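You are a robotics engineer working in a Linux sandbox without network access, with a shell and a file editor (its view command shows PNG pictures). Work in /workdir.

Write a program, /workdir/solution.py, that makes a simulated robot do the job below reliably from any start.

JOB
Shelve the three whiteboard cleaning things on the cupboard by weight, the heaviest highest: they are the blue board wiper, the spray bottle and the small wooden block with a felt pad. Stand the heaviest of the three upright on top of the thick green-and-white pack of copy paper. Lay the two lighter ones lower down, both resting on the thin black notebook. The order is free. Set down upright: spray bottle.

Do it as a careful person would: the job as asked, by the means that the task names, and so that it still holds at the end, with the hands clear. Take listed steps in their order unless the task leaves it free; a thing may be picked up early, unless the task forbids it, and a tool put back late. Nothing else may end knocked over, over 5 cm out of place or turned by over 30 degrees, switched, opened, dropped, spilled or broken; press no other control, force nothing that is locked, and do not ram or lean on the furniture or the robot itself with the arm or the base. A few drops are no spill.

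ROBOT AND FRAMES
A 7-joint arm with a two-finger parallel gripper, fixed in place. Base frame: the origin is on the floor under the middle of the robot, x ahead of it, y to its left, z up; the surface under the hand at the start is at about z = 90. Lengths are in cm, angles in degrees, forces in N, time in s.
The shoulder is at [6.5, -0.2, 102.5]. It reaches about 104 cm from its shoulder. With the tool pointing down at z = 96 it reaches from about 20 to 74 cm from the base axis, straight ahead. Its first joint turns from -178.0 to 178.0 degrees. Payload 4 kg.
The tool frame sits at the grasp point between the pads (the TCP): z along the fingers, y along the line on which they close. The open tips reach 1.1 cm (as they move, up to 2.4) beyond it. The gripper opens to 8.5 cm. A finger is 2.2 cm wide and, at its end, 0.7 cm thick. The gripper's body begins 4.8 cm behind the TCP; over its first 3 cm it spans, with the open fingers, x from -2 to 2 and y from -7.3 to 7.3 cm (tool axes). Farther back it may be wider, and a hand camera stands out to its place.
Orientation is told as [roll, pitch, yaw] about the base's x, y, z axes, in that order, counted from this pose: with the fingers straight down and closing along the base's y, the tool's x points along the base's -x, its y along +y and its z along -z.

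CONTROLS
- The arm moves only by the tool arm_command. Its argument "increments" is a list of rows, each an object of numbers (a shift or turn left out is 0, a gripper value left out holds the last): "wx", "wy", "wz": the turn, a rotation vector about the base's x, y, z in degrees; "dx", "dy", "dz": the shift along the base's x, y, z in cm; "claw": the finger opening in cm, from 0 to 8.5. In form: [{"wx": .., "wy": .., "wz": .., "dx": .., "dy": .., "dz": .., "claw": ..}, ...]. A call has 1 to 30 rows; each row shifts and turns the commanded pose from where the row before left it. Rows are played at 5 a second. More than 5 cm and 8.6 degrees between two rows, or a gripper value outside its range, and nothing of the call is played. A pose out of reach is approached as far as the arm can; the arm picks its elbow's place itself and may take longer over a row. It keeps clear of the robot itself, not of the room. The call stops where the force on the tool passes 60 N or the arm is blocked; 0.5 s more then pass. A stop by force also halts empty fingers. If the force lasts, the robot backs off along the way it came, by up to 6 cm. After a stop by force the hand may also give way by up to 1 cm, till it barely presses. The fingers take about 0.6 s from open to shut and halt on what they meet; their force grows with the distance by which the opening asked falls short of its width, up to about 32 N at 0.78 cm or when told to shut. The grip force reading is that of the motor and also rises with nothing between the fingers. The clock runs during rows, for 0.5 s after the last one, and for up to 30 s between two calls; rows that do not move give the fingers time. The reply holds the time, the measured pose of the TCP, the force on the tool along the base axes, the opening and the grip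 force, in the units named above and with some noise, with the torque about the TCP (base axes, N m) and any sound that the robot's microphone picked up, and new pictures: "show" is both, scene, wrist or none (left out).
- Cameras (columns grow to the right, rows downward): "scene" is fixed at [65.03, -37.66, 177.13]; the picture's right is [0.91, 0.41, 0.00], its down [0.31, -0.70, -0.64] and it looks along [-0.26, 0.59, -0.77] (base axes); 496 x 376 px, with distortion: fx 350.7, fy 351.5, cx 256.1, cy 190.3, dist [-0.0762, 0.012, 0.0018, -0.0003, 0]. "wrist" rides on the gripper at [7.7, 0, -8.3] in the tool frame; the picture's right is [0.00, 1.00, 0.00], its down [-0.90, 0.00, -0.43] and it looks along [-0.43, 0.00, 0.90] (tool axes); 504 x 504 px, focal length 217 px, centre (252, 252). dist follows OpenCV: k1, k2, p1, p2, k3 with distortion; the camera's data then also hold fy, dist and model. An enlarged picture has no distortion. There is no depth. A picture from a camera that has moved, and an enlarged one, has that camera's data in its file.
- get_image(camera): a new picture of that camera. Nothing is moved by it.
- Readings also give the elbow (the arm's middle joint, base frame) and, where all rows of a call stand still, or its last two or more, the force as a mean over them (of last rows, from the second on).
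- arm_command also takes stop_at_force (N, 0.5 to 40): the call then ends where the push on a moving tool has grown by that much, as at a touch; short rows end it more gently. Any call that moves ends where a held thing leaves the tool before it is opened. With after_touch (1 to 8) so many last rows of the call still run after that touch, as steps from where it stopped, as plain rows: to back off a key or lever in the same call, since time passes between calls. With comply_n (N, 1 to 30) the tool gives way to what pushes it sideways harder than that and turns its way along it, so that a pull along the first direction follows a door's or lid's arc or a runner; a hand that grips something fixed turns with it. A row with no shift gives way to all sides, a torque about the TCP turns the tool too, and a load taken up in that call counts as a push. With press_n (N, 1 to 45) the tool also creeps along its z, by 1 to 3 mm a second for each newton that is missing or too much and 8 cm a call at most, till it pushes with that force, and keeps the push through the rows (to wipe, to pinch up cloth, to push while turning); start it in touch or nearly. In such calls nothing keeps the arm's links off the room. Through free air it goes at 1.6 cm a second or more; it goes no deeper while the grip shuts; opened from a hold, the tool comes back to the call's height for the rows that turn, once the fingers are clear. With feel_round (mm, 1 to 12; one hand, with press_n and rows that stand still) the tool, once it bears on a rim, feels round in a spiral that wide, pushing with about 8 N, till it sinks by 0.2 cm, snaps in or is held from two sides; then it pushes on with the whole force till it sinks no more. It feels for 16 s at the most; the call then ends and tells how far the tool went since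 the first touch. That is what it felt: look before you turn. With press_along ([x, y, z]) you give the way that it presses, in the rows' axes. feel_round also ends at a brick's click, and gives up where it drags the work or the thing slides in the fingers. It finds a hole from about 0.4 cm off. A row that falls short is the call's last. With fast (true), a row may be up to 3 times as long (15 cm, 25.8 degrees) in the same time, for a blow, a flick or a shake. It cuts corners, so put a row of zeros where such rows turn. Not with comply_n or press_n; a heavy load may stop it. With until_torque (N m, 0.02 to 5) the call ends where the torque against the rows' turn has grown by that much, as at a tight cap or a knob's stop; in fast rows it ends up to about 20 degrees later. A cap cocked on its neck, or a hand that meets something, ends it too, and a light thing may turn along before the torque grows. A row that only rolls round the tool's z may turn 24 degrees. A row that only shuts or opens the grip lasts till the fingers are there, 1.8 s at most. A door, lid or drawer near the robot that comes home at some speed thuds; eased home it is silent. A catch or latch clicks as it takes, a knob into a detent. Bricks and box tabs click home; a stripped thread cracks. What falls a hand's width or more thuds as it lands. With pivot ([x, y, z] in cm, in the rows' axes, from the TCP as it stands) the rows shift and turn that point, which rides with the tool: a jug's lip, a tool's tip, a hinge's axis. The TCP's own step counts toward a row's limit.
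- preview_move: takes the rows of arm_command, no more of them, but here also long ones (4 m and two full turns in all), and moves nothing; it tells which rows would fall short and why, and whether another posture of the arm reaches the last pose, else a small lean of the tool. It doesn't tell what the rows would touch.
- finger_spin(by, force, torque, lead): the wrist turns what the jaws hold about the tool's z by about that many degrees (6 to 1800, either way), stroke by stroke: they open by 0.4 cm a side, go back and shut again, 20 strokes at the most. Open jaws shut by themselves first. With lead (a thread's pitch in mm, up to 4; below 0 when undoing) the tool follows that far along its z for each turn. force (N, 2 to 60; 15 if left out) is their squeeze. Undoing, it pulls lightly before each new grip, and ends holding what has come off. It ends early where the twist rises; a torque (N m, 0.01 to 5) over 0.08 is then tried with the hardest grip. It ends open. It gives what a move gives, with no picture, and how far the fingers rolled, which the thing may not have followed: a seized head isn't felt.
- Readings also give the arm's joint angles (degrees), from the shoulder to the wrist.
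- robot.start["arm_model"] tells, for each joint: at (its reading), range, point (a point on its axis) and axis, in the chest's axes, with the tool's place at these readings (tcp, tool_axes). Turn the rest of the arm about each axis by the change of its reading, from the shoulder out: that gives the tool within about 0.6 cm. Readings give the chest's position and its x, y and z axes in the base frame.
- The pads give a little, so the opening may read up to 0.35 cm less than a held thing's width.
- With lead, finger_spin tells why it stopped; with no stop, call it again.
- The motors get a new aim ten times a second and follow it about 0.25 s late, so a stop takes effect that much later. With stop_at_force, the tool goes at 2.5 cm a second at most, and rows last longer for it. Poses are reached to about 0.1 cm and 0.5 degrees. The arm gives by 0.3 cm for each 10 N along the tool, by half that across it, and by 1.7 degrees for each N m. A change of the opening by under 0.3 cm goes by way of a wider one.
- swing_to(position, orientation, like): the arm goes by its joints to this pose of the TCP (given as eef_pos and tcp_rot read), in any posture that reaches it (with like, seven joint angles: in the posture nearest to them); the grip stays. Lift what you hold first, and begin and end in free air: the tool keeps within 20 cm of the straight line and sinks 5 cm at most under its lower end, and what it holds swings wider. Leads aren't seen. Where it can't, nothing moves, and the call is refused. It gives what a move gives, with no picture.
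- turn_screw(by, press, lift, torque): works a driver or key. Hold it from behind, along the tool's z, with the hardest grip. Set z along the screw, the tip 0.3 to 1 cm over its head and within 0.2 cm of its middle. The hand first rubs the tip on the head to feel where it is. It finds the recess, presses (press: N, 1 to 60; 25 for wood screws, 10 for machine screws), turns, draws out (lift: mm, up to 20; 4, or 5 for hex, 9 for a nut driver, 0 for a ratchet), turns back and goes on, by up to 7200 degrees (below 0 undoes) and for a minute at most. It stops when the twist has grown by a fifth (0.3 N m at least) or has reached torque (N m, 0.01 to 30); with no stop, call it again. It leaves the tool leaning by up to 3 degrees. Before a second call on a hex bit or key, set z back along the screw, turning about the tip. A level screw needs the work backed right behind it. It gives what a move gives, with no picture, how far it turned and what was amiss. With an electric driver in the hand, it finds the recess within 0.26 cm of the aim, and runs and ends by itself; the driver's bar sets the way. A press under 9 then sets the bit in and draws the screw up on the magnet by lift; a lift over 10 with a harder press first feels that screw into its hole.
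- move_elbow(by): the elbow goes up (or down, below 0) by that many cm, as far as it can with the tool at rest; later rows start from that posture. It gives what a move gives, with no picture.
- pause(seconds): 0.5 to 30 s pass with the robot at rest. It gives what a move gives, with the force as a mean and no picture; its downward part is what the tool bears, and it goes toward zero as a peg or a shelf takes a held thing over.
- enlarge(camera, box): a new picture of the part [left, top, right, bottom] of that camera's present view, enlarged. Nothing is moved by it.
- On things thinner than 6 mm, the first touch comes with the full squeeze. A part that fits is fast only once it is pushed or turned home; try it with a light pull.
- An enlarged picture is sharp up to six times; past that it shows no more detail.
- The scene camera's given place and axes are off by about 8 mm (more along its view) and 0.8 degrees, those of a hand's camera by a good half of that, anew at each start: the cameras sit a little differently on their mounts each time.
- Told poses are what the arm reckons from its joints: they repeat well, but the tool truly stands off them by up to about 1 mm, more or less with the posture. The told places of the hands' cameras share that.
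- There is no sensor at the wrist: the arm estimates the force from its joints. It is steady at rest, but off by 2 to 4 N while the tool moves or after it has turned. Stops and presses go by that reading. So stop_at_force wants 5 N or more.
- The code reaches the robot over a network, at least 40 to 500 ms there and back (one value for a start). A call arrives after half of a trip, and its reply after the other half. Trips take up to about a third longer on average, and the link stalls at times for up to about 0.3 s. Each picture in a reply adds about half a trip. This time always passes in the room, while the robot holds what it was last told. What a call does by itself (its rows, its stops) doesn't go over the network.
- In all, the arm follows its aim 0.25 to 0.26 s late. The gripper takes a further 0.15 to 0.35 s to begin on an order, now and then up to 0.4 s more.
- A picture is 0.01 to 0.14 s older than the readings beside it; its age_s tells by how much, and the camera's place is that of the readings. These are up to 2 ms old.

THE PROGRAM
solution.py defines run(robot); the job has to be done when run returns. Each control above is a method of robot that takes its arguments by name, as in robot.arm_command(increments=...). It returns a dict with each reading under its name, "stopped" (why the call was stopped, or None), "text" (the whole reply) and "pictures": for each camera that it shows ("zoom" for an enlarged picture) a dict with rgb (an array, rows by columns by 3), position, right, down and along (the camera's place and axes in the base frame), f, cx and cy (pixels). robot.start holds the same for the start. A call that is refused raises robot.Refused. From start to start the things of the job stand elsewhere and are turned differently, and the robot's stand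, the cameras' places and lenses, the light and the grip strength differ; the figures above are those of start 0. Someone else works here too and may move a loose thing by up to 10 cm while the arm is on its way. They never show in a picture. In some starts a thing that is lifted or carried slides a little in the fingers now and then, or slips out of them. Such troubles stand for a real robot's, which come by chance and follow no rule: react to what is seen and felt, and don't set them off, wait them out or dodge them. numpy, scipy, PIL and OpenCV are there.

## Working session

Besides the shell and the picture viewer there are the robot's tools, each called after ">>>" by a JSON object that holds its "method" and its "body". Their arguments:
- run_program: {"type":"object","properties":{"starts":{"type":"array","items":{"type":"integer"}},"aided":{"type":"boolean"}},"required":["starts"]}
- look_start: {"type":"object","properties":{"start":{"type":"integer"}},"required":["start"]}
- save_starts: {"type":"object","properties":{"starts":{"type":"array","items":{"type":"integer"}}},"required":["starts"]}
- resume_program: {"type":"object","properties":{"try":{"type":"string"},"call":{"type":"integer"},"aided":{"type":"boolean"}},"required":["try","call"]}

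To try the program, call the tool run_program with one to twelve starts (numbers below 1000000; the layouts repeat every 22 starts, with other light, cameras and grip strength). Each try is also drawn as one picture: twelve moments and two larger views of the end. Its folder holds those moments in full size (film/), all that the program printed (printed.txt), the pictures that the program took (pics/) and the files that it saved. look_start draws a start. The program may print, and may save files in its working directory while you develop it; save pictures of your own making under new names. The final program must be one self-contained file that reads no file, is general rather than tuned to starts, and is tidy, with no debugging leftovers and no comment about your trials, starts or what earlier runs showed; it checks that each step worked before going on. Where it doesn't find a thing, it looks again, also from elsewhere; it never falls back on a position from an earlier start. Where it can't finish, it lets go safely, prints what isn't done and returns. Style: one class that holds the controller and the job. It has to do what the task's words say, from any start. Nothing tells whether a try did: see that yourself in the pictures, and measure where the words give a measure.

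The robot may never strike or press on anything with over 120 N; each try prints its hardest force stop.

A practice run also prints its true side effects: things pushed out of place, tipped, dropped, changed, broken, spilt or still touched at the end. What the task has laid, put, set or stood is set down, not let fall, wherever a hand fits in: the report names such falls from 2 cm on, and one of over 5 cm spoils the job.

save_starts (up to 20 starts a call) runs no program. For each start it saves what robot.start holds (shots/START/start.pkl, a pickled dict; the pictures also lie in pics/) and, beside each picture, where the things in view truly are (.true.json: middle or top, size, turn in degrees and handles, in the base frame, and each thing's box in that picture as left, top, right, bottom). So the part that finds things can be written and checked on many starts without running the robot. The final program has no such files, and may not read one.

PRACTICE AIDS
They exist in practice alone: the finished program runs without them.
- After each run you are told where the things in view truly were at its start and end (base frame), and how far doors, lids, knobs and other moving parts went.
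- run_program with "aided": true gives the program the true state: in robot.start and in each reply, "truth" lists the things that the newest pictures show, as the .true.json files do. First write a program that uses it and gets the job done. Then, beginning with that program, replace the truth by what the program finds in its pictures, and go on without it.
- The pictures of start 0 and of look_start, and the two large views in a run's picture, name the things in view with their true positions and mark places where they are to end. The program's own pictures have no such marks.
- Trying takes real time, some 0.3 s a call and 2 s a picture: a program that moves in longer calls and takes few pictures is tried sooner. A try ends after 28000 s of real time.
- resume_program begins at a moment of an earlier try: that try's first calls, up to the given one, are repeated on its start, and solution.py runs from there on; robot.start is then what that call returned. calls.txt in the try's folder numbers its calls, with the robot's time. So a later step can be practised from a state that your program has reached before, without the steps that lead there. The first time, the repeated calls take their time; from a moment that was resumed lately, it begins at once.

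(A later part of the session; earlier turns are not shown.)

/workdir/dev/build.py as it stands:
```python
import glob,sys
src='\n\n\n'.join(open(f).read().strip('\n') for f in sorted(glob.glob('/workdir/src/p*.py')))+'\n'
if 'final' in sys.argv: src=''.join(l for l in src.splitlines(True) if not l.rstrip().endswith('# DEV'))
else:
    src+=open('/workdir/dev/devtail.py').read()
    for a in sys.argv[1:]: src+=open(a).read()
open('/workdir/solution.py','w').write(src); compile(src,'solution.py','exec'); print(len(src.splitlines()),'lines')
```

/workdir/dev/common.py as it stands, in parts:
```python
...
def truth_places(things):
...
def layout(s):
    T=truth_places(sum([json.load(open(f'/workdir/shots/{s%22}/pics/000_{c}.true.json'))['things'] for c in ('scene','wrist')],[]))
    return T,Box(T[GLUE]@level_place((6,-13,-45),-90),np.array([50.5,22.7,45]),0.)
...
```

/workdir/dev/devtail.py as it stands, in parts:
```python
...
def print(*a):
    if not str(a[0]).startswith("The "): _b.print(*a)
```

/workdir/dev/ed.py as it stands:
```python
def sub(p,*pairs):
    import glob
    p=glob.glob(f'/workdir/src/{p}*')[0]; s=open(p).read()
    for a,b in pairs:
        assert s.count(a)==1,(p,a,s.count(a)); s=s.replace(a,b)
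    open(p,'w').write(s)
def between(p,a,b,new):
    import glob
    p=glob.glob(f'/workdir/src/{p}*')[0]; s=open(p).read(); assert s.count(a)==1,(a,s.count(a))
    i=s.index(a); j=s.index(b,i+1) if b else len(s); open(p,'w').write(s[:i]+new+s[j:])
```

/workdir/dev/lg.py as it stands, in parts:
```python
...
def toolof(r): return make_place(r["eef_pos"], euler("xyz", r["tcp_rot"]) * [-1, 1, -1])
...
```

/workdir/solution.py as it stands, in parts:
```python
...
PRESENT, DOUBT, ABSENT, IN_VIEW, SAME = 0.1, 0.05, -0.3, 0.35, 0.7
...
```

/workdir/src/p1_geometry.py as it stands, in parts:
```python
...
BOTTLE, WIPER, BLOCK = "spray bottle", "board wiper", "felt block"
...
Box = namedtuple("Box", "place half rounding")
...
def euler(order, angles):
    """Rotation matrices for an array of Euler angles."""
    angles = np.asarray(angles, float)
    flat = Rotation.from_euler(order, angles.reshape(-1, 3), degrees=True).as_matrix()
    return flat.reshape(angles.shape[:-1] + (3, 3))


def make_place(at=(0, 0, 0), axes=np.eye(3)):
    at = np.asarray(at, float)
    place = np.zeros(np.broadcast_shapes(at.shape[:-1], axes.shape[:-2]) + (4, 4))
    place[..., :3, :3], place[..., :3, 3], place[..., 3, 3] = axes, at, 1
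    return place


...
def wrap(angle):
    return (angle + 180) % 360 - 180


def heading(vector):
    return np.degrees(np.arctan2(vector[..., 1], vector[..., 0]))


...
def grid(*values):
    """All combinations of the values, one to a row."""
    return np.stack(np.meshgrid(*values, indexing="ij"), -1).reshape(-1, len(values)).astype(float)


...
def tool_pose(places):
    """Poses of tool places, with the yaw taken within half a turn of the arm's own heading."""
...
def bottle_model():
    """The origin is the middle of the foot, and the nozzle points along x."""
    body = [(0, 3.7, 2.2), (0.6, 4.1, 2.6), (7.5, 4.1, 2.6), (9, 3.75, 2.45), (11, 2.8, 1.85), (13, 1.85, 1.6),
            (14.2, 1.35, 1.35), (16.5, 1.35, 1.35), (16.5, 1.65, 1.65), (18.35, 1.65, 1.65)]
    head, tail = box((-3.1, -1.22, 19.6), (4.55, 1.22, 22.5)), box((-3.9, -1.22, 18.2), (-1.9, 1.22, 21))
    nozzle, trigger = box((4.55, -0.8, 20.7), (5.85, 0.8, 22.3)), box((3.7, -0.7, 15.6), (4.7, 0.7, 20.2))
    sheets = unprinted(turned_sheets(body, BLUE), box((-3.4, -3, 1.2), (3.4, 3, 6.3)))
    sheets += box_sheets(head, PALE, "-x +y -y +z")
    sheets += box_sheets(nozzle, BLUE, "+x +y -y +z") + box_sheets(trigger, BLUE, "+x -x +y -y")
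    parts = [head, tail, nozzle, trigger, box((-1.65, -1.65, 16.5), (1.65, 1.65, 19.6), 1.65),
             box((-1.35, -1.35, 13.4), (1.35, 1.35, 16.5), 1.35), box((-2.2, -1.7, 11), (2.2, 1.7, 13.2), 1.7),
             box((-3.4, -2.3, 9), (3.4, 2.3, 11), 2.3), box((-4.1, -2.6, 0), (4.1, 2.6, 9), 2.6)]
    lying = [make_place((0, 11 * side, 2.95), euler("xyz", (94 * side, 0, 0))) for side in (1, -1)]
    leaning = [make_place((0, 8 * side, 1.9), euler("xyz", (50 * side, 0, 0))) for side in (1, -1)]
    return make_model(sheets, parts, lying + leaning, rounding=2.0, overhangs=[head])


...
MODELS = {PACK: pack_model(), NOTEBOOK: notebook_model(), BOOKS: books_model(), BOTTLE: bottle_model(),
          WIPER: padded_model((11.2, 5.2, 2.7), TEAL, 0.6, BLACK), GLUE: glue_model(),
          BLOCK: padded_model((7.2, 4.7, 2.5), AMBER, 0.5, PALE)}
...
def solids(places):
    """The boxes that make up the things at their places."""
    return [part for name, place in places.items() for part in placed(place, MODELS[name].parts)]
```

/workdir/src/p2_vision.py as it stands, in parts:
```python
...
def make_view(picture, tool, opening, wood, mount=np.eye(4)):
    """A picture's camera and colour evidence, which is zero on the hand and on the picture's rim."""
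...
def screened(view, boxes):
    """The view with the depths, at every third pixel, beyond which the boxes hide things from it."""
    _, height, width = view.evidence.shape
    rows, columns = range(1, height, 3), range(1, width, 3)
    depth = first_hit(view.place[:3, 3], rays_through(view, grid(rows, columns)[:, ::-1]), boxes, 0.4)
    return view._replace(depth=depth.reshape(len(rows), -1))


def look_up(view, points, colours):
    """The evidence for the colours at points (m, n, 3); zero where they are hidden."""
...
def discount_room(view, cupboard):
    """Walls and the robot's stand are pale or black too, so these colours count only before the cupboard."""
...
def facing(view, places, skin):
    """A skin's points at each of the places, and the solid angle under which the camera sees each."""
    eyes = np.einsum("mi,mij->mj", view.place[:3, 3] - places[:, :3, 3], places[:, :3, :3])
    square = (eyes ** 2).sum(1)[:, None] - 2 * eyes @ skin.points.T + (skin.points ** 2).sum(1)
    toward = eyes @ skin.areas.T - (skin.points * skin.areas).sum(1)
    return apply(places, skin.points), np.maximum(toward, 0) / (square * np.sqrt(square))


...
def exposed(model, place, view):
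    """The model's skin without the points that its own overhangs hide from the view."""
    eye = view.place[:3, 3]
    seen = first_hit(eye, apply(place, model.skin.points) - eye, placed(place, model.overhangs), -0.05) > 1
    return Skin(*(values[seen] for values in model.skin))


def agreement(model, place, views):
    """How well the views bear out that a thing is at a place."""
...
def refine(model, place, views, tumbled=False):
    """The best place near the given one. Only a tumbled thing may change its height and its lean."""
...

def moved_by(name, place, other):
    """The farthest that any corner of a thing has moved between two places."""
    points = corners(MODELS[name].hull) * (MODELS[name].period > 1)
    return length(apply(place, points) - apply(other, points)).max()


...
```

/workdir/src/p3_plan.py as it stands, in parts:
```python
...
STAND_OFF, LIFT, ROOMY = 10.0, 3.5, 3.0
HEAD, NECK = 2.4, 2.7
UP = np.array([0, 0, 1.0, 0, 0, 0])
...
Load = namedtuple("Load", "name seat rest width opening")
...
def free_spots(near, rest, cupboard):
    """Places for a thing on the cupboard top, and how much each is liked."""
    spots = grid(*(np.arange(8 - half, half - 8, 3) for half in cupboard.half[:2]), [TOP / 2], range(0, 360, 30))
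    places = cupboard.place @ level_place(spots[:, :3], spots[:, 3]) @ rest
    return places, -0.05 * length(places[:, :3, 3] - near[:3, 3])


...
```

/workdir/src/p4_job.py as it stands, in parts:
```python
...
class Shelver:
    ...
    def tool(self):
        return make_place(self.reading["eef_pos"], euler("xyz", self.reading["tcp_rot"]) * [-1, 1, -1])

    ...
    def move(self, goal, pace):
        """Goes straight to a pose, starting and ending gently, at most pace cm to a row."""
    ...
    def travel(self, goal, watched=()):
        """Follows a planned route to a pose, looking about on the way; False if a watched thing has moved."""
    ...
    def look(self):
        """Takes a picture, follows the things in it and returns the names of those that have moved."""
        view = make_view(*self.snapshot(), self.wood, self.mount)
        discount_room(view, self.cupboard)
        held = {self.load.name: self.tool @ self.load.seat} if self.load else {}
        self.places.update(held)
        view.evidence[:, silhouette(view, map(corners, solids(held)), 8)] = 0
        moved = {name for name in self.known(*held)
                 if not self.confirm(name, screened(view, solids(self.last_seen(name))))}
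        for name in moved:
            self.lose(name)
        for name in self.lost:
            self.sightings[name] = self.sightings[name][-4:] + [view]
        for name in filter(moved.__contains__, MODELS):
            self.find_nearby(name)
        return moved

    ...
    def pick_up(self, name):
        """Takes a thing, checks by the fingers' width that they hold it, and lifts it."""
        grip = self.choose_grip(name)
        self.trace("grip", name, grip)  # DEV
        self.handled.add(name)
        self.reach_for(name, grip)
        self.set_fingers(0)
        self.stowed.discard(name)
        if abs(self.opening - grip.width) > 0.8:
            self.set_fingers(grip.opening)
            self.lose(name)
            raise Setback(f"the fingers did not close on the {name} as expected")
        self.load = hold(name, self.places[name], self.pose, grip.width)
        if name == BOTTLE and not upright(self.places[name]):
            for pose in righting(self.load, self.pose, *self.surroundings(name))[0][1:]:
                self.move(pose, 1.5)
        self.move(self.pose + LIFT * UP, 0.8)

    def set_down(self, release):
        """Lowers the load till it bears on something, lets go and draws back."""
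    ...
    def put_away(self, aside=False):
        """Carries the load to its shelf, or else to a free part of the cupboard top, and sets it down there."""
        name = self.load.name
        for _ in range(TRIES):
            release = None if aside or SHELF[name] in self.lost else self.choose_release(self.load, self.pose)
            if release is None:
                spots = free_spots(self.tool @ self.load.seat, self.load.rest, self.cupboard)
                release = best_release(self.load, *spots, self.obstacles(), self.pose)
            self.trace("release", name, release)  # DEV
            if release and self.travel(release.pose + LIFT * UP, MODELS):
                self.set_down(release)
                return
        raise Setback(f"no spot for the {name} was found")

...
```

View /workdir/my/viz.png

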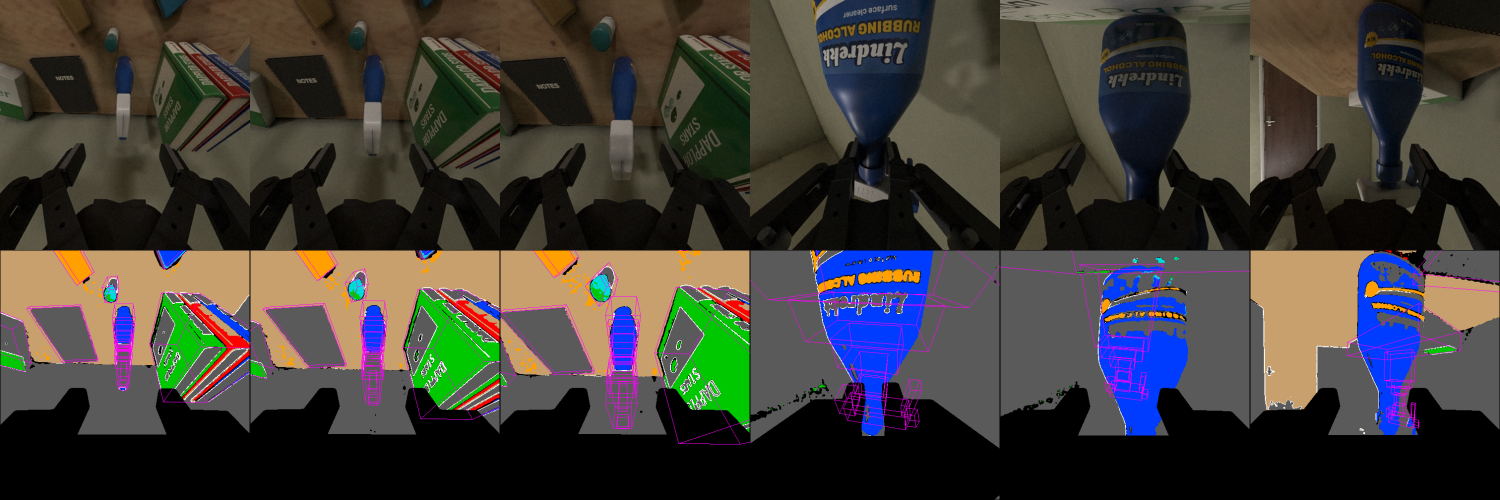

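```bash
cd /workdir/dev && ls ../runs | tr '\n' ' '; cat > seat.py <<'E'
from lg import *
cv2.setNumThreads(1)
def swung(load,tool,view):
    model=MODELS[BOTTLE]
    swing,slide=grid(range(-30,31,2),np.arange(-1.5,0.6,0.25)).T
    pads=make_place((0,0,1.0))
    seats=pads@make_place(axes=euler('xyz',np.outer(swing,[0,1,0])))@np.linalg.inv(pads)@load.seat@make_place(np.outer(slide,[0,0,1]))
    skin=exposed(model,tool@load.seat,view)
    points,weights=facing(view,tool@seats,skin)
    sc=(look_up(view,points,skin.colours)*weights).sum(1)
    b=sc.argmax(); return seats[b],swing[b],slide[b],sc[b],sc[swing==0].max()
def one(f):
    L=pickle.load(open(f,'rb')); n=-1; S=None; out=[]
    for name,k,r,t in L:
        if name=='trace': S=r; continue
        n+=1
        if 'eef_pos' in r: R=r
        if name=='get_image' and S and S['load'] and S['load'][0]==BOTTLE and R['grip_force']>8 and 1<R['grip_width']<3.6:
            load=Load(*(tuple(S['load'])+(5,5))[:5]); tool=toolof(R)
            v=make_view(r['pictures']['wrist'],tool,R['grip_width'],S['wood'],S['mount']); discount_room(v,Box(*S['cupboard']))
            seat,sw,sl,a,b=swung(load,tool,v); tr=[x for x in r.get('truth',[]) if x['name']=='alcohol spray bottle']
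            tl=lambda s:np.degrees(np.arccos(min(1,(tool@s)[2,2])))
            out.append((f.split('/')[3],n,'head' if load.width==HEAD else 'neck',tool_pose(tool)[5],tl(load.seat),tl(seat),tr[0]['tilt'] if tr else -1,sw,sl,a,b))
    return out
if __name__=='__main__':
    from multiprocessing import Pool
    with Pool(2) as p: R=sum(p.map(one,sorted(sum([glob.glob(f'/workdir/runs/{a}*/log.pkl') for a in sys.argv[1:]],[])),1),[])
    print('run n kind tooltilt assumed fitted true swing slide best at0')
    for e in R:
        if e[2]=='neck' or abs(e[4]-e[6])>5 or abs(e[5]-e[6])>5: print(*e[:3],*['%.0f'%x for x in e[3:8]],*['%.2f'%x for x in e[8:]])
    print(len(R))
E
python3 seat.py 01
```

```text
003_start18 004_start18 005_start18 006_start18 006_start40 006_start62 007_start0 007_start1 007_start10 007_start11 007_start12 007_start13 007_start18 007_start2 007_start3 007_start5 007_start6 007_start8 008_start18 009_start0 009_start1 009_start2 009_start3 009_start5 009_start6 010_start5 011_start1 011_start11 011_start15 011_start19 011_start5 011_start62 011_start7 011_start8 012_start12 012_start13 012_start14 012_start3 012_start5 012_start8 013_start10 013_start12 013_start13 013_start14 013_start16 013_start17 013_start20 013_start21 013_start4 013_start9 014_start47 014_start49 014_start50 014_start51 014_start59 014_start64 014_start65 014_start69 014_start71 014_start72 014_start73 014_start81 015_start22 015_start26 015_start28 015_start29 015_start32 015_start33 015_start39 015_start41 015_start47 015_start49 015_start59 015_start71 run n kind tooltilt assumed fitted true swing slide best at0
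011_start11 28 head -25 0 6 0 -6 -0.25 0.09 0.08
011_start11 30 head -25 0 6 0 -6 -0.25 0.09 0.08
011_start11 32 head -25 0 6 0 -6 0.00 0.08 0.07
011_start11 34 head -25 0 6 0 -6 0.00 0.08 0.07
011_start15 27 neck 70 0 0 1 0 0.25 0.13 0.13
011_start15 29 neck 70 0 0 1 0 0.25 0.07 0.07
011_start15 31 neck 70 0 4 4 -4 0.50 0.08 0.07
011_start19 27 head 35 0 22 0 -22 -1.00 0.05 0.04
011_start19 31 head 35 0 12 0 -12 0.25 0.05 0.05
011_start5 35 neck 80 0 2 0 -2 -0.50 0.08 0.08
011_start5 37 neck 80 0 0 0 0 -0.25 0.11 0.11
011_start5 39 neck 80 0 0 0 0 0.25 0.07 0.07
011_start62 25 head 25 0 6 1 -6 -0.25 0.08 0.07
011_start62 27 head 25 0 6 0 6 0.25 0.09 0.09
011_start7 27 neck 90 0 10 0 -10 -0.75 0.09 0.08
011_start7 29 neck 90 0 10 0 -10 -0.50 0.09 0.08
011_start7 31 neck 90 0 16 0 -16 -0.50 0.09 0.08
011_start7 33 neck 90 0 10 0 -10 -0.25 0.07 0.06
011_start8 25 head 20 0 8 0 -8 -0.25 0.08 0.08
011_start8 27 head 20 0 6 1 -6 -0.25 0.10 0.10
012_start12 65 neck -29 77 59 57 -18 0.25 0.51 0.35
012_start12 67 neck -67 39 13 13 -26 -0.25 0.50 0.32
012_start12 69 neck -105 0 24 26 -24 0.25 0.48 0.28
012_start13 68 neck -90 16 4 1 -12 -0.25 0.74 0.58
012_start13 70 neck -100 5 9 10 -14 -0.25 0.70 0.55
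012_start13 72 neck -105 0 14 15 -14 -0.25 0.69 0.56
012_start5 64 head 20 0 8 0 -8 0.25 0.10 0.08
012_start5 66 head 20 0 8 0 -8 0.25 0.10 0.09
012_start5 68 head 20 0 6 0 -6 0.00 0.10 0.09
012_start8 71 neck -102 3 11 12 -14 0.50 0.52 0.44
012_start8 73 neck -105 0 12 15 -12 0.50 0.52 0.45
013_start10 27 head 45 0 14 0 -14 -1.25 0.04 0.04
013_start10 29 head 45 0 10 0 -10 0.50 0.06 0.05
013_start10 31 head 45 0 14 0 -14 -1.00 0.04 0.04
013_start12 27 head 20 0 6 0 -6 -0.50 0.11 0.10
013_start12 29 head 20 0 8 0 8 -1.25 0.10 0.10
013_start13 27 head 35 0 18 0 -18 0.50 0.05 0.05
013_start13 29 head 36 1 30 0 -30 -0.50 0.08 0.07
013_start13 31 head 35 0 18 0 -18 0.25 0.07 0.06
013_start14 25 head 30 0 6 0 6 -1.50 0.10 0.10
013_start14 29 head 30 0 10 1 -10 -1.25 0.10 0.09
013_start17 25 head 25 0 14 0 -14 -0.50 0.07 0.06
013_start17 27 head 25 0 6 1 -6 -1.00 0.09 0.08
013_start17 31 head 25 0 8 1 -8 -0.75 0.09 0.09
013_start20 25 head 35 0 30 0 -30 -0.75 0.05 0.05
013_start20 27 head 35 0 16 0 -16 -0.75 0.04 0.04
013_start20 85 head 30 0 30 0 -30 -0.50 0.07 0.06
013_start21 27 head 20 0 6 0 6 -0.75 0.12 0.12
013_start4 29 head 40 0 14 0 -14 0.25 0.05 0.04
013_start9 27 head 35 0 8 0 -8 0.00 0.08 0.08
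013_start9 29 head 35 0 8 0 -8 0.00 0.08 0.08
014_start47 29 neck 80 0 18 8 -18 -1.50 0.09 -0.08
014_start47 31 neck 80 0 18 8 -18 -1.50 0.09 -0.08
014_start47 33 neck 80 0 18 8 -18 -1.50 0.08 -0.08
014_start47 100 neck -105 0 16 14 -16 -0.50 0.52 0.38
014_start47 102 neck -105 0 12 14 -12 -0.75 0.54 0.44
014_start49 27 neck 80 0 0 0 0 -0.25 0.13 0.13
014_start49 29 neck 80 0 0 0 0 -0.25 0.18 0.18
014_start49 31 neck 80 0 2 0 2 0.00 0.11 0.11
014_start49 33 neck 80 0 0 0 0 0.25 0.09 0.09
014_start50 27 neck 80 1 4 0 -4 -0.75 0.14 0.13
014_start50 29 neck 80 1 4 0 -4 -0.25 0.08 0.07
014_start50 31 neck 80 0 4 0 -4 0.00 0.06 0.05
014_start51 27 neck 90 0 6 0 -6 0.25 0.07 0.06
014_start51 29 neck 90 0 8 0 -8 -0.25 0.07 0.07
014_start51 31 neck 90 0 8 0 -8 0.00 0.05 0.05
014_start59 181 neck 97 3 4 4 -2 0.50 0.13 0.12
014_start59 183 neck 99 0 4 2 -4 0.25 0.12 0.12
014_start59 185 neck 99 0 2 2 -2 0.50 0.13 0.12
014_start64 25 head 35 0 8 0 -8 -0.25 0.04 0.03
014_start64 27 head 35 0 16 0 -16 0.00 0.04 0.04
014_start64 29 head 35 0 14 0 -14 0.25 0.03 0.03
014_start65 25 head 20 0 6 0 -6 -1.50 0.09 0.09
014_start69 27 neck 80 0 20 2 20 -0.25 0.02 -0.03
014_start69 29 neck 80 0 8 2 -8 -1.50 -0.01 -0.04
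014_start69 31 neck 80 0 8 2 -8 -1.50 -0.01 -0.04
014_start71 27 neck 80 0 4 0 -4 -0.25 0.14 0.11
014_start71 29 neck 80 0 10 4 -10 -0.50 0.14 0.11
014_start71 31 neck 80 0 10 4 -10 -0.25 0.08 0.05
014_start71 33 neck 80 0 10 4 -10 0.00 0.06 0.03
014_start72 27 neck 80 0 2 0 -2 0.25 0.13 0.12
014_start72 29 neck 80 0 4 1 -4 -0.25 0.11 0.11
014_start72 31 neck 80 0 4 1 -4 0.25 0.10 0.10
014_start73 27 neck 90 0 8 0 -8 0.25 0.07 0.06
014_start73 29 neck 90 0 10 0 -10 0.00 0.07 0.07
014_start73 31 neck 90 0 8 0 -8 0.25 0.05 0.05
014_start81 27 neck 70 0 2 1 2 -0.25 0.09 0.08
014_start81 29 neck 70 0 2 0 2 -0.25 0.09 0.09
014_start81 31 neck 70 0 2 0 2 -0.25 0.07 0.07
014_start81 33 neck 70 0 2 1 2 -0.75 0.07 0.07
015_start22 79 head 25 0 6 0 -6 0.00 0.10 0.10
015_start26 27 head 30 0 30 0 -30 0.00 0.07 0.07
015_start26 29 head 30 0 30 0 -30 0.50 0.07 0.06
015_start28 27 neck 80 0 0 0 0 -0.50 0.21 0.21
015_start28 29 neck 80 0 0 0 0 -0.25 0.15 0.15
015_start28 31 neck 80 0 0 0 0 -0.50 0.10 0.10
015_start29 25 head 45 0 24 0 -24 -0.75 0.03 0.03
015_start29 27 head 45 0 26 0 -26 0.50 0.05 0.04
015_start29 29 head 45 0 20 0 20 -1.25 0.03 0.03
015_start33 67 neck -81 25 7 7 -26 0.00 0.40 0.29
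015_start33 69 neck -105 0 20 18 -20 -1.00 0.41 0.36
015_start39 25 head 25 0 6 0 -6 -0.50 0.09 0.08
015_start39 27 head 25 0 6 0 -6 -0.25 0.10 0.10
015_start39 29 head 25 0 6 0 -6 0.00 0.10 0.10
015_start39 31 head 25 0 6 0 -6 -0.25 0.10 0.10
015_start41 27 head 35 0 6 0 -6 -0.50 0.04 0.03
015_start41 29 head 35 0 24 0 -24 -0.75 0.05 0.05
015_start41 31 head 35 0 8 0 -8 -0.75 0.05 0.05
015_start41 33 head 35 0 24 2 -24 0.50 0.10 0.09
015_start47 29 head 40 0 6 0 6 0.50 0.10 0.10
015_start59 75 neck -91 0 16 13 -16 -1.00 0.39 0.31
015_start59 77 neck -90 0 12 8 -12 -1.50 0.41 0.37
015_start71 25 head 25 0 6 0 -6 0.50 0.10 0.09
015_start71 27 head 25 0 28 0 -28 0.25 0.07 0.06
015_start71 29 head 25 0 12 0 -12 0.50 0.09 0.08
143
```

```bash
cd /workdir/dev && cat > berr.py <<'E'
"bottle error along the first approach, for model variants"
from lg import *
cv2.setNumThreads(1)
M0=MODELS[BOTTLE]
VAR={'base':M0,'tail':M0._replace(overhangs=M0.parts[:2])}
def one(f):
    L=pickle.load(open(f,'rb')); E=L[-1][2]; n=-1; shots=[]; T={}; first=None; G=None
    for name,k,r,t in L:
        if name=='trace':
            if k[0]=='find' and k[1]==BOTTLE:
                if first is not None or k[2] is None: return
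                first=k[2]
            if k[0]=='grip': G=k[2]
            continue
        if 'eef_pos' in r: R=r
        if name=='arm_command' and k['increments'][0].get('claw')==0: break
        if 'truth' in r: T.update(truth_places(r['truth']))
        if name=='get_image':
            v=make_view(r['pictures']['wrist'],toolof(R),min(8.5,round(R['grip_width'],1)),E['wood'],E['mount']); discount_room(v,Box(*E['cupboard'])); shots.append(v)
    T0,_=layout(int(f.split('start')[1].split('/')[0])); others=solids({a:b for a,b in T0.items() if a!=BOTTLE}); shots=[screened(v,others) for v in shots]
    out=[]
    for nm,m in VAR.items():
        p=first; vs=shots[:5]
        for v in shots[5:]:
            if agreement(m,p,[v]).seen<IN_VIEW: continue
            vs=vs[-4:]+[v]; p=refine(m,p,[w for w in vs if agreement(m,p,[w]).mean>0])
        d=np.linalg.inv(T[BOTTLE])@p; out.append(np.r_[d[:2,3],heading(d[:3,0])])
    print(f.split('/')[3],'rel %.0f tilt %.0f'%(wrap(G[0][3]-heading(T[BOTTLE][:3,0])),G[0][5]),*[o.round(1) for o in out],flush=True)
    return out
if __name__=='__main__':
    from multiprocessing import Pool
    with Pool(2) as p: R=np.array([x for x in p.map(one,sorted(sum([glob.glob(f'/workdir/runs/{a}*/log.pkl') for a in sys.argv[1:]],[])),1) if x])
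    print(np.sqrt((R**2).mean(0)),np.abs(R).max(0))
E
python3 berr.py 011 013 014 015
```

```text
011_start1 rel 0 tilt 35 [-0.2  0.1 -0.3] [-0.2  0.1 -0.4]
011_start11 rel -179 tilt -25 [-2.  -0.2  0.9] [-0.1 -0.1  1.5]
011_start15 rel -60 tilt 70 [ 0.4 -0.3 -1. ] [ 0.3 -0.3 -0.4]
011_start19 rel 178 tilt 35 [-0.4 -0.   0.1] [-0.4 -0.   0.1]
011_start62 rel 2 tilt 25 [-0.2  0.   0.6] [-0.2  0.   1. ]
011_start5 rel 92 tilt 80 [-0.2  0.6 -2.2] [-0.2  0.6 -2.2]
011_start7 rel -42 tilt 90 [ 0.4 -0.1 -2.6] [ 0.6 -0.3 -0.6]
011_start8 rel 1 tilt 20 [-0.1 -0.1 -0.1] [-0.1 -0.1  0.1]
013_start10 rel -177 tilt 45 [-0.1 -0.   1.3] [-0.1 -0.   1.3]
013_start12 rel -1 tilt 20 [-0.2 -0.   0.2] [-0.2 -0.  -0.3]
013_start13 rel 177 tilt 35 [-0.3  0.1  0.2] [-0.3  0.1  0.2]
013_start14 rel 0 tilt 30 [-0.  -0.   0.2] [-0.  -0.   0.1]
013_start17 rel 3 tilt 25 [-0.1  0.2 -0.8] [-0.1  0.2 -0.3]
013_start16 rel 3 tilt 30 [-0.1  0.3 -0.8] [-0.1  0.3 -0.8]
013_start20 rel -178 tilt 35 [-0.2  0.  -0.1] [-0.2  0.  -0.1]
013_start21 rel 1 tilt 20 [-0.2  0.1  0.5] [-0.2  0.1  0.4]
013_start4 rel -179 tilt 40 [-0.2  0.1 -0.3] [-0.2  0.1 -0.3]
013_start9 rel 2 tilt 35 [-0.3  0.1 -0.2] [-0.3  0.1 -0.5]
014_start47 rel 162 tilt 80 [-0.5  0.2 -2.2] [-0.5  0.3 -2.7]
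014_start49 rel 90 tilt 80 [0.  0.  3.3] [0.  0.  3.3]
014_start50 rel -90 tilt 80 [ 0.1 -0.6 -0.8] [ 0.1 -0.6 -0.8]
014_start51 rel -42 tilt 90 [ 0.3 -0.3 -1.6] [ 0.7 -0.6  0. ]
014_start59 rel -60 tilt 70 [ 0.1 -0.2 -1.6] [ 0.1 -0.2 -1.4]
014_start64 rel -177 tilt 35 [0.1 0.1 0.1] [0.1 0.1 0.1]
014_start65 rel 0 tilt 20 [-0.1  0.1  0.4] [-0.1  0.1  0.6]
014_start69 rel 161 tilt 80 [-0.4  0.1 -2.1] [-0.4  0.1 -2.1]
014_start71 rel 91 tilt 80 [-0.2 -0.2  7. ] [-0.2  0.3  2.6]
014_start72 rel -92 tilt 80 [ 0.1 -1.   8.4] [ 0.1 -1.   8.4]
014_start73 rel -40 tilt 90 [ 0.2 -0.1 -3. ] [ 0.3 -0.3 -1. ]
014_start81 rel -61 tilt 70 [ 0.3 -0.3 -0.2] [ 0.2 -0.3  0.4]
015_start22 rel 30 tilt 25 [-0.1  0.   0.2] [-0.1  0.   0.6]
015_start26 rel 165 tilt 30 [-0.3 -0.1 -0.4] [-0.3 -0.1 -0.2]
015_start28 rel -94 tilt 80 [ 0.1 -0.4 -2.2] [ 0.1 -0.4 -2.2]
015_start29 rel -166 tilt 45 [-0.2  0.2 -0.2] [-0.2  0.2 -0.2]
015_start39 rel 3 tilt 25 [-0.2  0.  -0.3] [-0.2  0.  -0.5]
015_start33 rel -178 tilt -25 [-1.9 -0.1 -0.2] [-0.1 -0.1  0.2]
015_start41 rel 179 tilt 35 [-0.2  0.2 -0.3] [-0.2  0.2 -0.3]
015_start47 rel 32 tilt 40 [-0.2 -0.1  0.4] [-0.2 -0.1  0.1]
015_start49 rel 30 tilt 25 [-0.1 -0.1 -1. ] [-0.  -0.1 -0.9]
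015_start59 rel -60 tilt 70 [ 0.1 -0.2 -1.9] [ 0.1 -0.2 -1.6]
015_start71 rel 31 tilt 25 [-0.1  0.1 -0.4] [-0.1  0.1 -0.4]
[[0.47 0.25 2.1 ]
 [0.24 0.27 1.74]] [[1.95 1.02 8.36]
 [0.68 1.02 8.36]]
```

```bash
cd /workdir/dev && python3 - <<'E'
from ed import *
sub('p1',('overhangs=[head])','overhangs=[head, tail])'))
sub('p2',('''def moved_by(name, place, other):''','''def swung_seat(tool, seat, view):
    """The bottle's place in the hand, as it may have swung about the pads; only a view of its body tells that."""
    swing, slide = grid(range(-30, 31, 2), [-0.5, 0, 0.5]).T
    turns = make_place((0, 0, 1), euler("xyz", np.outer(swing, [0, 1, 0]))) @ make_place((0, 0, -1))
    skin = exposed(MODELS[BOTTLE], tool @ seat, view)
    points, weights = facing(view, tool @ turns @ seat @ make_place(np.outer(slide, [0, 0, 1])), skin)
    scores = (look_up(view, points, skin.colours) * weights).sum(1)
    return turns[scores.argmax()] @ seat if scores.max() > 0.28 else seat


def moved_by(name, place, other):'''))
sub('p4',('''        held = {self.load.name''','''        if self.load and self.load.name == BOTTLE:
            self.load = self.load._replace(seat=swung_seat(self.tool, self.load.seat, view))
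        held = {self.load.name'''),
('''        self.move(self.pose + LIFT * UP, 0.8)
''','''        self.move(self.pose + LIFT * UP, 0.8)
        self.look()
'''),
('''            release = None if aside or''','''            seat = self.load.seat
            release = None if aside or'''),
('free_spots(self.tool @ self.load.seat,','free_spots(self.tool @ seat,'),
('''            if release and self.travel(release.pose + LIFT * UP, MODELS):
''','''            if release and self.travel(release.pose + LIFT * UP, MODELS) and moved_by(name, seat, self.load.seat) < 1.5:
'''))
E
cat x_tip.py; python3 build.py /workdir/dev/x_tip.py; python3 lg.py 015_start59 24 104; python3 lg.py 015_start49 10 28
```

```text
def _hook(s):
    orig=s.put_away; done=[]
    def put_away(aside=False):
        if done or s.load.name!=BOTTLE: return orig(aside)
        done.append(1); rng=np.random.default_rng(int(s.robot.start['pictures']['wrist']['rgb'].sum()))
        rel=s.choose_release(s.load,s.pose); route=plan_route(s.pose,rel.pose+LIFT*UP,s.opening,s.load,s.obstacles(),s.cupboard)
        cum=np.r_[0,np.cumsum(strides(route))]; d=cum[-1]*rng.uniform(0.15,0.75)
        for p in route[1:][cum[1:]<d]: s.move(p,2)
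        s.move(np.array([np.interp(d,cum,c) for c in route.T]),2)
        place=s.tool@s.load.seat; body=fill_with_balls(MODELS[BOTTLE].parts); opts=[]
        for a in rng.permutation(np.arange(0,360,15)):
            u=level_place((0,0,0),a)[:3,0]; R=Rotation.from_rotvec(np.radians(36)*np.cross([0,0,1],u)).as_matrix(); piv=place[:3,3]+[0,0,8]
            new=make_place(piv,R)@make_place(-piv)@place; t=(new@np.linalg.inv(s.load.seat))[None]; end=new[:3,3]+np.outer(np.linspace(0,23,9),u); end[:,2]=95
            if reach(t[None],s.obstacles())[0]>3 and clearance(t,hand_balls(5.),s.obstacles()+[s.cupboard])[0]>1 and clearance(new[None],body,s.obstacles())[0]>0.3 and distance(end[5]-[0,0,20],s.cupboard)<0 and distance(end,solids({GLUE:s.places[GLUE]})[0]).min()>7: opts.append((a,t[0]))
        s.move(tool_pose(opts[0][1]),1.5); s.lose(BOTTLE); s.set_fingers(8.5); raise Setback("TIPPED toward %d"%opts[0][0])
    s.put_away=put_away
    del SHELF[WIPER],SHELF[BLOCK]
1413 lines
24 arm_c 2 claw t52 [ 45.8  58.8 105.5  79.5   0.1  70.2] w 3.23 fz 1.7 
25 arm_c 7  t54 [ 45.8  58.8 109.   79.4   0.   70.1] w 3.23 fz -3.7 
   release spray bottle [ 61.7  17.3 110.6  51.3   0.   70. ] [ 4.2  2.7 -0. ]
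26 arm_c 15  t57 [ 46.9  49.  109.   79.3  -0.2  70.4] w 0.0 fz 1.1 stopped in row 12: the held thing left the tool; the command
27 arm_c 11  t60 [ 45.   39.7 112.   79.4   0.1  70.2] w 0.0 fz 1.5 
28 get_image 
29 arm_c 6  t64 [ 34.8  42.  119.8  73.    0.   47. ] w 0.0 fz 1.3 
30 get_image 
31 arm_c 6  t66 [ 24.6  44.2 127.6  67.    0.2  23.9] w 0.0 fz 0.1 
32 get_image 
33 arm_c 2 claw t70 [ 24.6  44.2 127.6  67.    0.2  23.9] w 8.53 fz 0.6 
34 arm_c 9  t72 [ 42.6  31.1 127.6  40.1   0.1  23.5] w 8.53 fz 0.6 
35 get_image 
36 arm_c 10  t77 [ 53.   10.2 127.7  12.2   0.1  23.8] w 8.53 fz 2.2 
37 get_image 
   find spray bottle (array([49.47, 50.99, 93.49]), np.float64(0.1), array([  7.86,  -7.02, -22.06]))
   grip spray bottle [ 38.5  61.1  95.2 -44.   12.1  -5.1] [5.9 2.7 2.2]
38 arm_c 2 claw t94 [ 52.9  10.2 127.6  12.2   0.1  23.8] w 5.92 fz 2.0 
39 arm_c 8  t96 [ 47.8  26.4 120.   -6.6   4.   13.8] w 5.92 fz 1.8 
40 get_image 
41 arm_c 8  t101 [ 42.7  42.7 112.3 -25.4   8.2   4.4] w 5.92 fz 2.5 
42 get_image 
43 arm_c 8  t106 [ 37.7  59.  104.6 -44.1  12.1  -5.3] w 5.92 fz 1.1 
44 get_image 
45 arm_c 5 G t110 [ 38.3  59.3 102.4 -44.1   9.5  -5.5] w 5.92 fz -0.1 
46 get_image 
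47 arm_c 5 G t114 [ 38.4  59.9 100.  -44.1   9.5  -5.5] w 5.92 fz 0.6 
48 get_image 
49 arm_c 5 G t118 [ 38.8  60.   98.  -44.3   7.9  -3.9] w 5.92 fz -1.5 
50 get_image 
51 arm_c 5 G t122 [ 38.8  60.4  95.5 -44.3   8.4  -3.4] w 5.92 fz 1.9 
52 get_image 
53 arm_c 2 claw t127 [ 38.8  60.4  95.6 -44.3   8.2  -3.4] w 3.0 fz -0.4 
54 arm_c 2  t128 [ 39.2  60.1  97.  -44.7   8.3  -7.9] w 3.09 fz 0.4 
55 arm_c 2  t129 [ 39.6  59.7  97.8 -45.2   7.8 -12.9] w 2.88 fz -2.7 
56 arm_c 2  t130 [ 40.   59.3  99.  -45.9   7.7 -17.1] w 2.88 fz -3.0 
57 arm_c 2  t131 [ 40.5  58.9 100.1 -46.6   7.7 -22.1] w 2.88 fz -3.9 
58 arm_c 2  t132 [ 41.2  58.3 101.  -47.1   7.2 -26.5] w 2.88 fz -2.9 
59 arm_c 2  t134 [ 41.8  57.7 101.9 -47.6   7.  -31.1] w 2.88 fz -2.2 
60 arm_c 2  t135 [ 42.4  57.  102.7 -48.1   6.6 -35.8] w 2.88 fz -1.4 
61 arm_c 2  t136 [ 43.1  56.4 103.4 -49.    5.8 -40.7] w 2.88 fz -3.3 
62 arm_c 2  t138 [ 43.9  55.6 104.1 -49.4   5.5 -45. ] w 2.88 fz -3.3 
63 arm_c 2  t139 [ 44.7  54.9 104.7 -49.8   5.3 -49.5] w 2.88 fz -2.0 
64 arm_c 2  t140 [ 45.6  54.1 105.3 -49.9   4.8 -54.2] w 2.88 fz -2.5 
65 arm_c 2  t142 [ 46.4  53.3 105.7 -50.4   4.1 -58.8] w 2.83 fz 1.3 
66 arm_c 2  t144 [ 47.2  52.4 105.8 -50.8   3.5 -63.2] w 2.83 fz -2.9 
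67 arm_c 2  t145 [ 48.1  51.6 106.2 -50.9   2.9 -67.7] w 2.83 fz -4.5 
68 arm_c 2  t146 [ 49.   50.8 106.4 -51.3   2.3 -72.4] w 2.83 fz -3.4 
69 arm_c 2  t148 [ 50.   49.9 106.4 -51.4   1.7 -77. ] w 2.83 fz -2.8 
70 arm_c 2  t149 [ 50.9  49.1 106.4 -51.5   1.1 -81.5] w 2.83 fz -3.6 
71 arm_c 2  t150 [ 51.8  48.2 106.1 -51.6   0.4 -86.4] w 2.83 fz -2.9 
72 arm_c 2  t151 [ 52.6  47.4 105.8 -51.6  -0.1 -90.7] w 2.83 fz -3.3 
73 arm_c 7  t153 [ 52.6  47.4 109.3 -51.6  -0.1 -90.7] w 2.83 fz -3.1 
   release spray bottle [  62.5   18.   110.2 -109.    -0.1  -90.4] [ 4.2  2.7 -0.1]
74 arm_c 15  t157 [ 53.7  34.4 113.4 -79.   -0.2 -90.7] w 2.83 fz -4.8 
75 get_image 
76 arm_c 20  t163 [  62.4   18.   113.4 -108.8   -0.3  -90.4] w 2.79 fz -3.9 
77 get_image 
78 arm_c 19 G t167 [  62.4   18.2  110.3 -108.8   -0.3  -90.6] w 2.79 fz -4.5 stopped in row 15: the force on the tool changed by as much 
79 arm_c 6 G t168 [  62.4   18.2  110.3 -108.9   -0.2  -90.7] w 2.79 fz -3.1 stopped in row 3: the force on the tool changed by as much a
80 arm_c 2 claw t170 [  62.4   18.2  110.3 -109.    -0.2  -90.7] w 4.24 fz 1.2 
81 arm_c 4  t171 [  62.5   18.   109.3 -108.9   -0.2  -90.7] w 4.24 fz 1.0 
82 arm_c 2 claw t173 [  62.5   18.   109.3 -109.4   -0.4  -90.3] w 8.48 fz -0.8 
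83 arm_c 11  t176 [  59.3    8.5  109.3 -109.4   -0.4  -90.3] w 8.48 fz -1.1 
84 get_image 
   find spray bottle (array([63.59, 21.36, 95.2 ]), np.float64(1.0), array([0.23, 0.1 , 1.3 ]))
   grip board wiper [  9.7  52.9  92.8 -44.9   5.   10. ] [6.8 5.2 3.7]
85 arm_c 2 claw t184 [  59.3    8.5  109.3 -109.4   -0.4  -90.3] w 6.8 fz -0.2 
86 arm_c 13  t189 [ 43.2  20.3 108.1 -83.1   2.  -57. ] w 6.8 fz 0.2 
87 get_image 
88 arm_c 13  t193 [ 27.2  32.1 106.8 -56.7   4.  -23.8] w 6.8 fz -0.5 
89 get_image 
90 arm_c 13  t197 [ 11.2  44.  105.6 -30.6   5.8   9.4] w 6.8 fz -0.8 
91 get_image 
92 arm_c 5  t200 [  7.9  53.5 102.6 -45.    5.2  10. ] w 6.8 fz 0.5 
93 get_image 
94 arm_c 6 G t202 [  8.   53.8 100.1 -47.6   5.2  10.1] w 6.8 fz 0.7 
95 get_image 
96 arm_c 6 G t205 [  8.5  53.6  97.6 -47.2   5.2  10.1] w 6.8 fz -0.4 
97 get_image 
98 arm_c 6 G t207 [  9.   53.3  95.1 -46.6   5.2  10.1] w 6.8 fz 0.6 
99 get_image 
100 arm_c 6 G t210 [  9.5  53.2  92.7 -46.6   5.2  10.1] w 6.8 fz -0.8 
101 get_image 
102 arm_c 2 claw t212 [  9.4  53.2  92.8 -46.6   5.2  10.1] w 5.35 fz -0.9 
103 arm_c 7  t214 [  9.4  53.1  96.2 -46.6   5.2  10.1] w 5.35 fz -1.3 
   release board wiper [ 42.5  36.3  94.1 -32.    0.   10. ] [ 7.2  5.2 -0.4]
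104 arm_c 21  t220 [ 18.6  40.5 106.6  -8.9   2.5  10. ] w 5.35 fz -0.5 
10 get_image 
   find pack of copy paper (array([66.54,  7.75, 90.  ]), np.float64(1.0), array([ 0.44,  0.15, -0.  ]))
   find notebook (array([45.03, 32.5 , 90.  ]), np.float64(1.0), array([ 0.23,  0.3 , -0.6 ]))
   find books (array([16.37, 60.67, 90.  ]), np.float64(1.0), array([0.15, 0.17, 0.11]))
   find spray bottle (array([21.99, 50.59, 90.  ]), np.float64(1.0), array([-0.04, -0.19, -0.4 ]))
   find board wiper (array([ 7.12, 47.32, 90.  ]), np.float64(1.0), array([ 0.12,  0.02, -0.01]))
   find glue stick (array([22.84, 41.12, 90.  ]), np.float64(1.0), array([ 0.04, -0.08,  0.36]))
   find felt block (array([16.19, 30.74, 90.  ]), np.float64(1.0), array([ 0.39,  0.24, -2.2 ]))
   grip spray bottle [ 22.   50.6 111.4  67.6   0.   25. ] [8.4 2.4 2.4]
11 arm_c 2 claw t32 [ 16.6  42.6 126.   76.1   0.   15.2] w 8.53 fz -0.5 
12 arm_c 4  t34 [ 20.4  46.6 120.4  68.    0.   25.2] w 8.53 fz 1.7 
13 get_image 
14 arm_c 5 G t36 [ 20.8  47.6 118.2  68.   -0.1  25.2] w 8.53 fz 1.0 
15 get_image 
16 arm_c 5 G t38 [ 21.2  48.5 116.   68.   -0.1  25.3] w 8.53 fz 2.1 
17 get_image 
18 arm_c 6 G t41 [ 21.7  49.6 113.7  67.5  -0.1  25.2] w 8.53 fz -2.0 
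19 get_image 
20 arm_c 5 G t44 [ 22.   50.6 111.4  67.5  -0.1  25.2] w 8.53 fz 2.9 
21 get_image 
22 arm_c 2 claw t47 [ 22.   50.5 111.6  67.4   0.1  25.4] w 2.41 fz 2.1 
23 arm_c 7  t49 [ 22.   50.6 114.9  67.6   0.2  25.3] w 2.41 fz -4.8 
   release spray bottle [ 66.5   7.7 116.6   5.    0.   25. ] [ 6.4  2.4 -0. ]
24 arm_c 18  t54 [ 36.6  44.1 115.7  42.5  -0.1  25.3] w 2.41 fz -5.7 
25 get_image 
26 arm_c 26  t60 [ 51.5  25.8 117.9  23.6   0.3  25.1] w 2.41 fz -3.7 
27 get_image 
28 arm_c 26  t66 [ 66.5   7.6 120.2   5.2   0.4  25.2] w 2.41 fz -6.3 
```

```bash
cd /workdir/dev && cat > gw.py <<'E'
from lg import *
for f in sorted(sum([glob.glob(f'/workdir/runs/{a}*/log.pkl') for a in sys.argv[1:]],[])):
    L=pickle.load(open(f,'rb')); n=-1; out=''; cur=None; held=False
    for name,k,r,t in L:
        if name=='trace':
            if k[0]=='grip': cur=k
            continue
        n+=1
        if name=='arm_command' and 'eef_pos' in r:
            c=k['increments'][0].get('claw')
            if c==0: held=True; t0=r['clock']; w=r['grip_width']; out+=' | %s%s%.0f w%.2f'%(cur[1][:4],'N' if cur[2][2]==2.7 and cur[1]==BOTTLE else ' ',cur[2][0][5],w)
            elif c is not None and held: held=False; out+=' ok%.0fs'%(r['clock']-t0)
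            elif held and r['grip_width']<1: held=False; out+=' SLIP%.0fs'%(r['clock']-t0)
            elif held and abs(r['grip_width']-w)>0.15: w=r['grip_width']; out+='>%.2f'%w
    print(f.split('/')[3],out)
E
python3 gw.py 011 013 014 015
```

```text
011_start1  | spra 35 w2.39 ok23s | boar 10 w5.20 ok23s | felt -20 w7.20 ok19s
011_start11  | spra -25 w2.40 ok29s | boar -0 w5.20 ok24s | felt 10 w4.67>3.69 SLIP4s | felt 10 w4.72 ok21s
011_start15  | spraN70 w2.85 ok25s | boar 10 w5.31 ok23s | felt -0 w4.72 ok18s
011_start19  | spra 35 w2.40 ok26s | boar 20 w5.20 ok21s | felt -10 w7.25 ok20s
011_start5  | spraN80 w3.19 ok27s | boar 10 w5.21 SLIP18s | boar -0 w5.21 ok9s | felt -0 w4.67 ok20s
011_start62  | spra 25 w2.42 ok21s | boar -0 w5.21 ok23s | felt -10 w4.72 SLIP13s | felt 10 w7.21 ok11s
011_start7  | spraN90 w2.77 ok30s | boar -0 w5.21 ok25s | felt 10 w4.69 ok18s
011_start8  | spra 20 w2.40 ok25s | boar 30 w5.47 ok26s | felt 10 w4.67 ok18s
013_start10  | spra 45 w2.42 ok24s | boar 45 w5.21 ok25s | felt -0 w4.72 ok22s
013_start12  | spra 20 w2.40 ok22s | boar -0 w5.19 ok21s | felt 10 w4.73 ok21s
013_start13  | spra 35 w2.40 ok27s | boar -0 w5.19 ok30s | felt 20 w4.68 ok24s
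013_start14  | spra 30 w2.39 ok22s | boar 10 w5.20 ok23s | felt -0 w4.73 SLIP5s | felt -10 w4.68 ok18s
013_start16  | spra 30 w2.42 ok27s | boar 20 w5.21 SLIP3s | boar 10 w5.21 ok21s | felt 10 w4.72 ok20s
013_start17  | spra 25 w2.40 ok28s | boar -0 w5.21 ok20s | felt 10 w4.68 ok19s
013_start20  | spra 35 w2.39 SLIP19s | spra 30 w2.39>1.41 SLIP5s | spra 30 w2.39 ok10s | boar 10 w5.21 ok22s | felt -0 w4.72 ok18s
013_start21  | spra 20 w2.39 ok28s | boar -0 w5.31 ok25s | felt 10 w4.71 ok1s | felt 10 w4.71 ok17s
013_start4  | spra 40 w2.41 ok19s | boar -0 w5.22 SLIP10s | boar -0 w5.22 ok12s | felt 10 w4.74 SLIP6s | felt 10 w4.92 SLIP5s | felt -0 w4.74>3.59 SLIP3s | felt -0 w4.74 ok12s
013_start9  | spra 35 w2.40 ok27s | boar 20 w5.20 ok22s | felt 10 w4.72 ok24s
014_start47  | spraN80 w2.81 ok29s | spraN-9 w3.01>2.84 ok47s | boar 20 w5.33 ok26s | felt -0 w4.68 ok23s
014_start49  | spraN80 w2.81 ok27s | boar 20 w5.19 ok22s | felt -0 w4.67 ok22s
014_start50  | spraN80 w2.76 ok26s | boar 20 w5.20 ok25s | felt 20 w4.67 ok17s
014_start51  | spraN90 w2.75 ok26s | boar -0 w5.20 ok26s | felt -0 w4.73 ok18s
014_start59  | spraN70 w3.23 SLIP6s | boar 10 w5.31 ok23s | felt 10 w4.72 SLIP8s | spraN6 w2.83 ok43s
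014_start64  | spra 35 w2.40 ok25s | boar 10 w5.19 SLIP2s | boar 10 w5.19 ok24s | felt -0 w4.73 ok19s
014_start65  | spra 20 w2.40 ok27s | boar 10 w5.20 ok21s | felt 10 w4.72 ok18s
014_start69  | spraN80 w2.81 ok26s | boar -0 w5.21 ok14s | felt 20 w4.72 SLIP12s | felt 20 w4.72 ok10s
014_start71  | spraN80 w2.81 ok29s | boar 20 w5.20 SLIP7s | boar 10 w5.20 SLIP16s | boar -0 w5.20 ok11s | felt -0 w4.67 ok22s
014_start72  | spraN80 w2.79 ok28s | boar 20 w5.21 ok29s | felt 20 w4.68 ok24s
014_start73  | spraN90 w2.75 ok31s | boar -0 w5.21 ok33s | felt 10 w4.72 ok22s
014_start81  | spraN70 w3.18 ok26s | boar 10 w5.33 SLIP6s | boar 30 w5.22 SLIP21s | boar -0 w5.22 ok11s | felt -0 w4.66 SLIP8s | felt -0 w5.07 ok16s
015_start22  | spra 25 w2.39 SLIP2s | spra 25 w2.39 SLIP5s | spra 25 w2.39 ok29s | boar -0 w5.20 SLIP5s | boar 10 w5.20 ok22s | felt 10 w4.71 SLIP7s | felt 10 w5.04 ok15s
015_start26  | spra 30 w2.41 ok21s | boar -0 w5.18 ok22s | felt 10 w4.68 ok13s
015_start28  | spraN80 w3.24 ok27s | boar 20 w5.21 ok26s | felt 20 w4.72 ok17s
015_start29  | spra 45 w2.39 ok29s | boar -0 w5.19 ok29s | felt 10 w4.68 ok20s
015_start33  | spra -25 w2.41 SLIP6s | spraN-9 w2.79 ok32s | boar 10 w5.20 ok30s | spra 25 w2.41 ok18s | felt 10 w4.68 SLIP6s | felt 10 w4.72 ok18s
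015_start39  | spra 25 w2.39 ok32s | boar -0 w5.20 ok26s | felt 10 w4.72 ok22s
015_start41  | spra 35 w2.40 ok25s | boar -0 w5.20 SLIP12s | boar -0 w5.20 ok11s | felt -10 w7.20 ok19s
015_start47  | spra 40 w2.39 ok28s | boar 10 w5.33 ok18s | felt 20 w4.72 ok19s
015_start49  | spra 25 w2.41 ok26s | boar 20 w5.19 ok20s | felt -0 w4.67 ok22s
015_start59  | spraN70 w3.23 SLIP6s | spraN-5 w3.00>2.83 ok43s | boar 10 w5.35 ok26s | felt -0 w4.72 ok20s
015_start71  | spra 25 w2.40 ok28s | boar 20 w5.20 ok22s | felt -0 w4.67 ok20s
```

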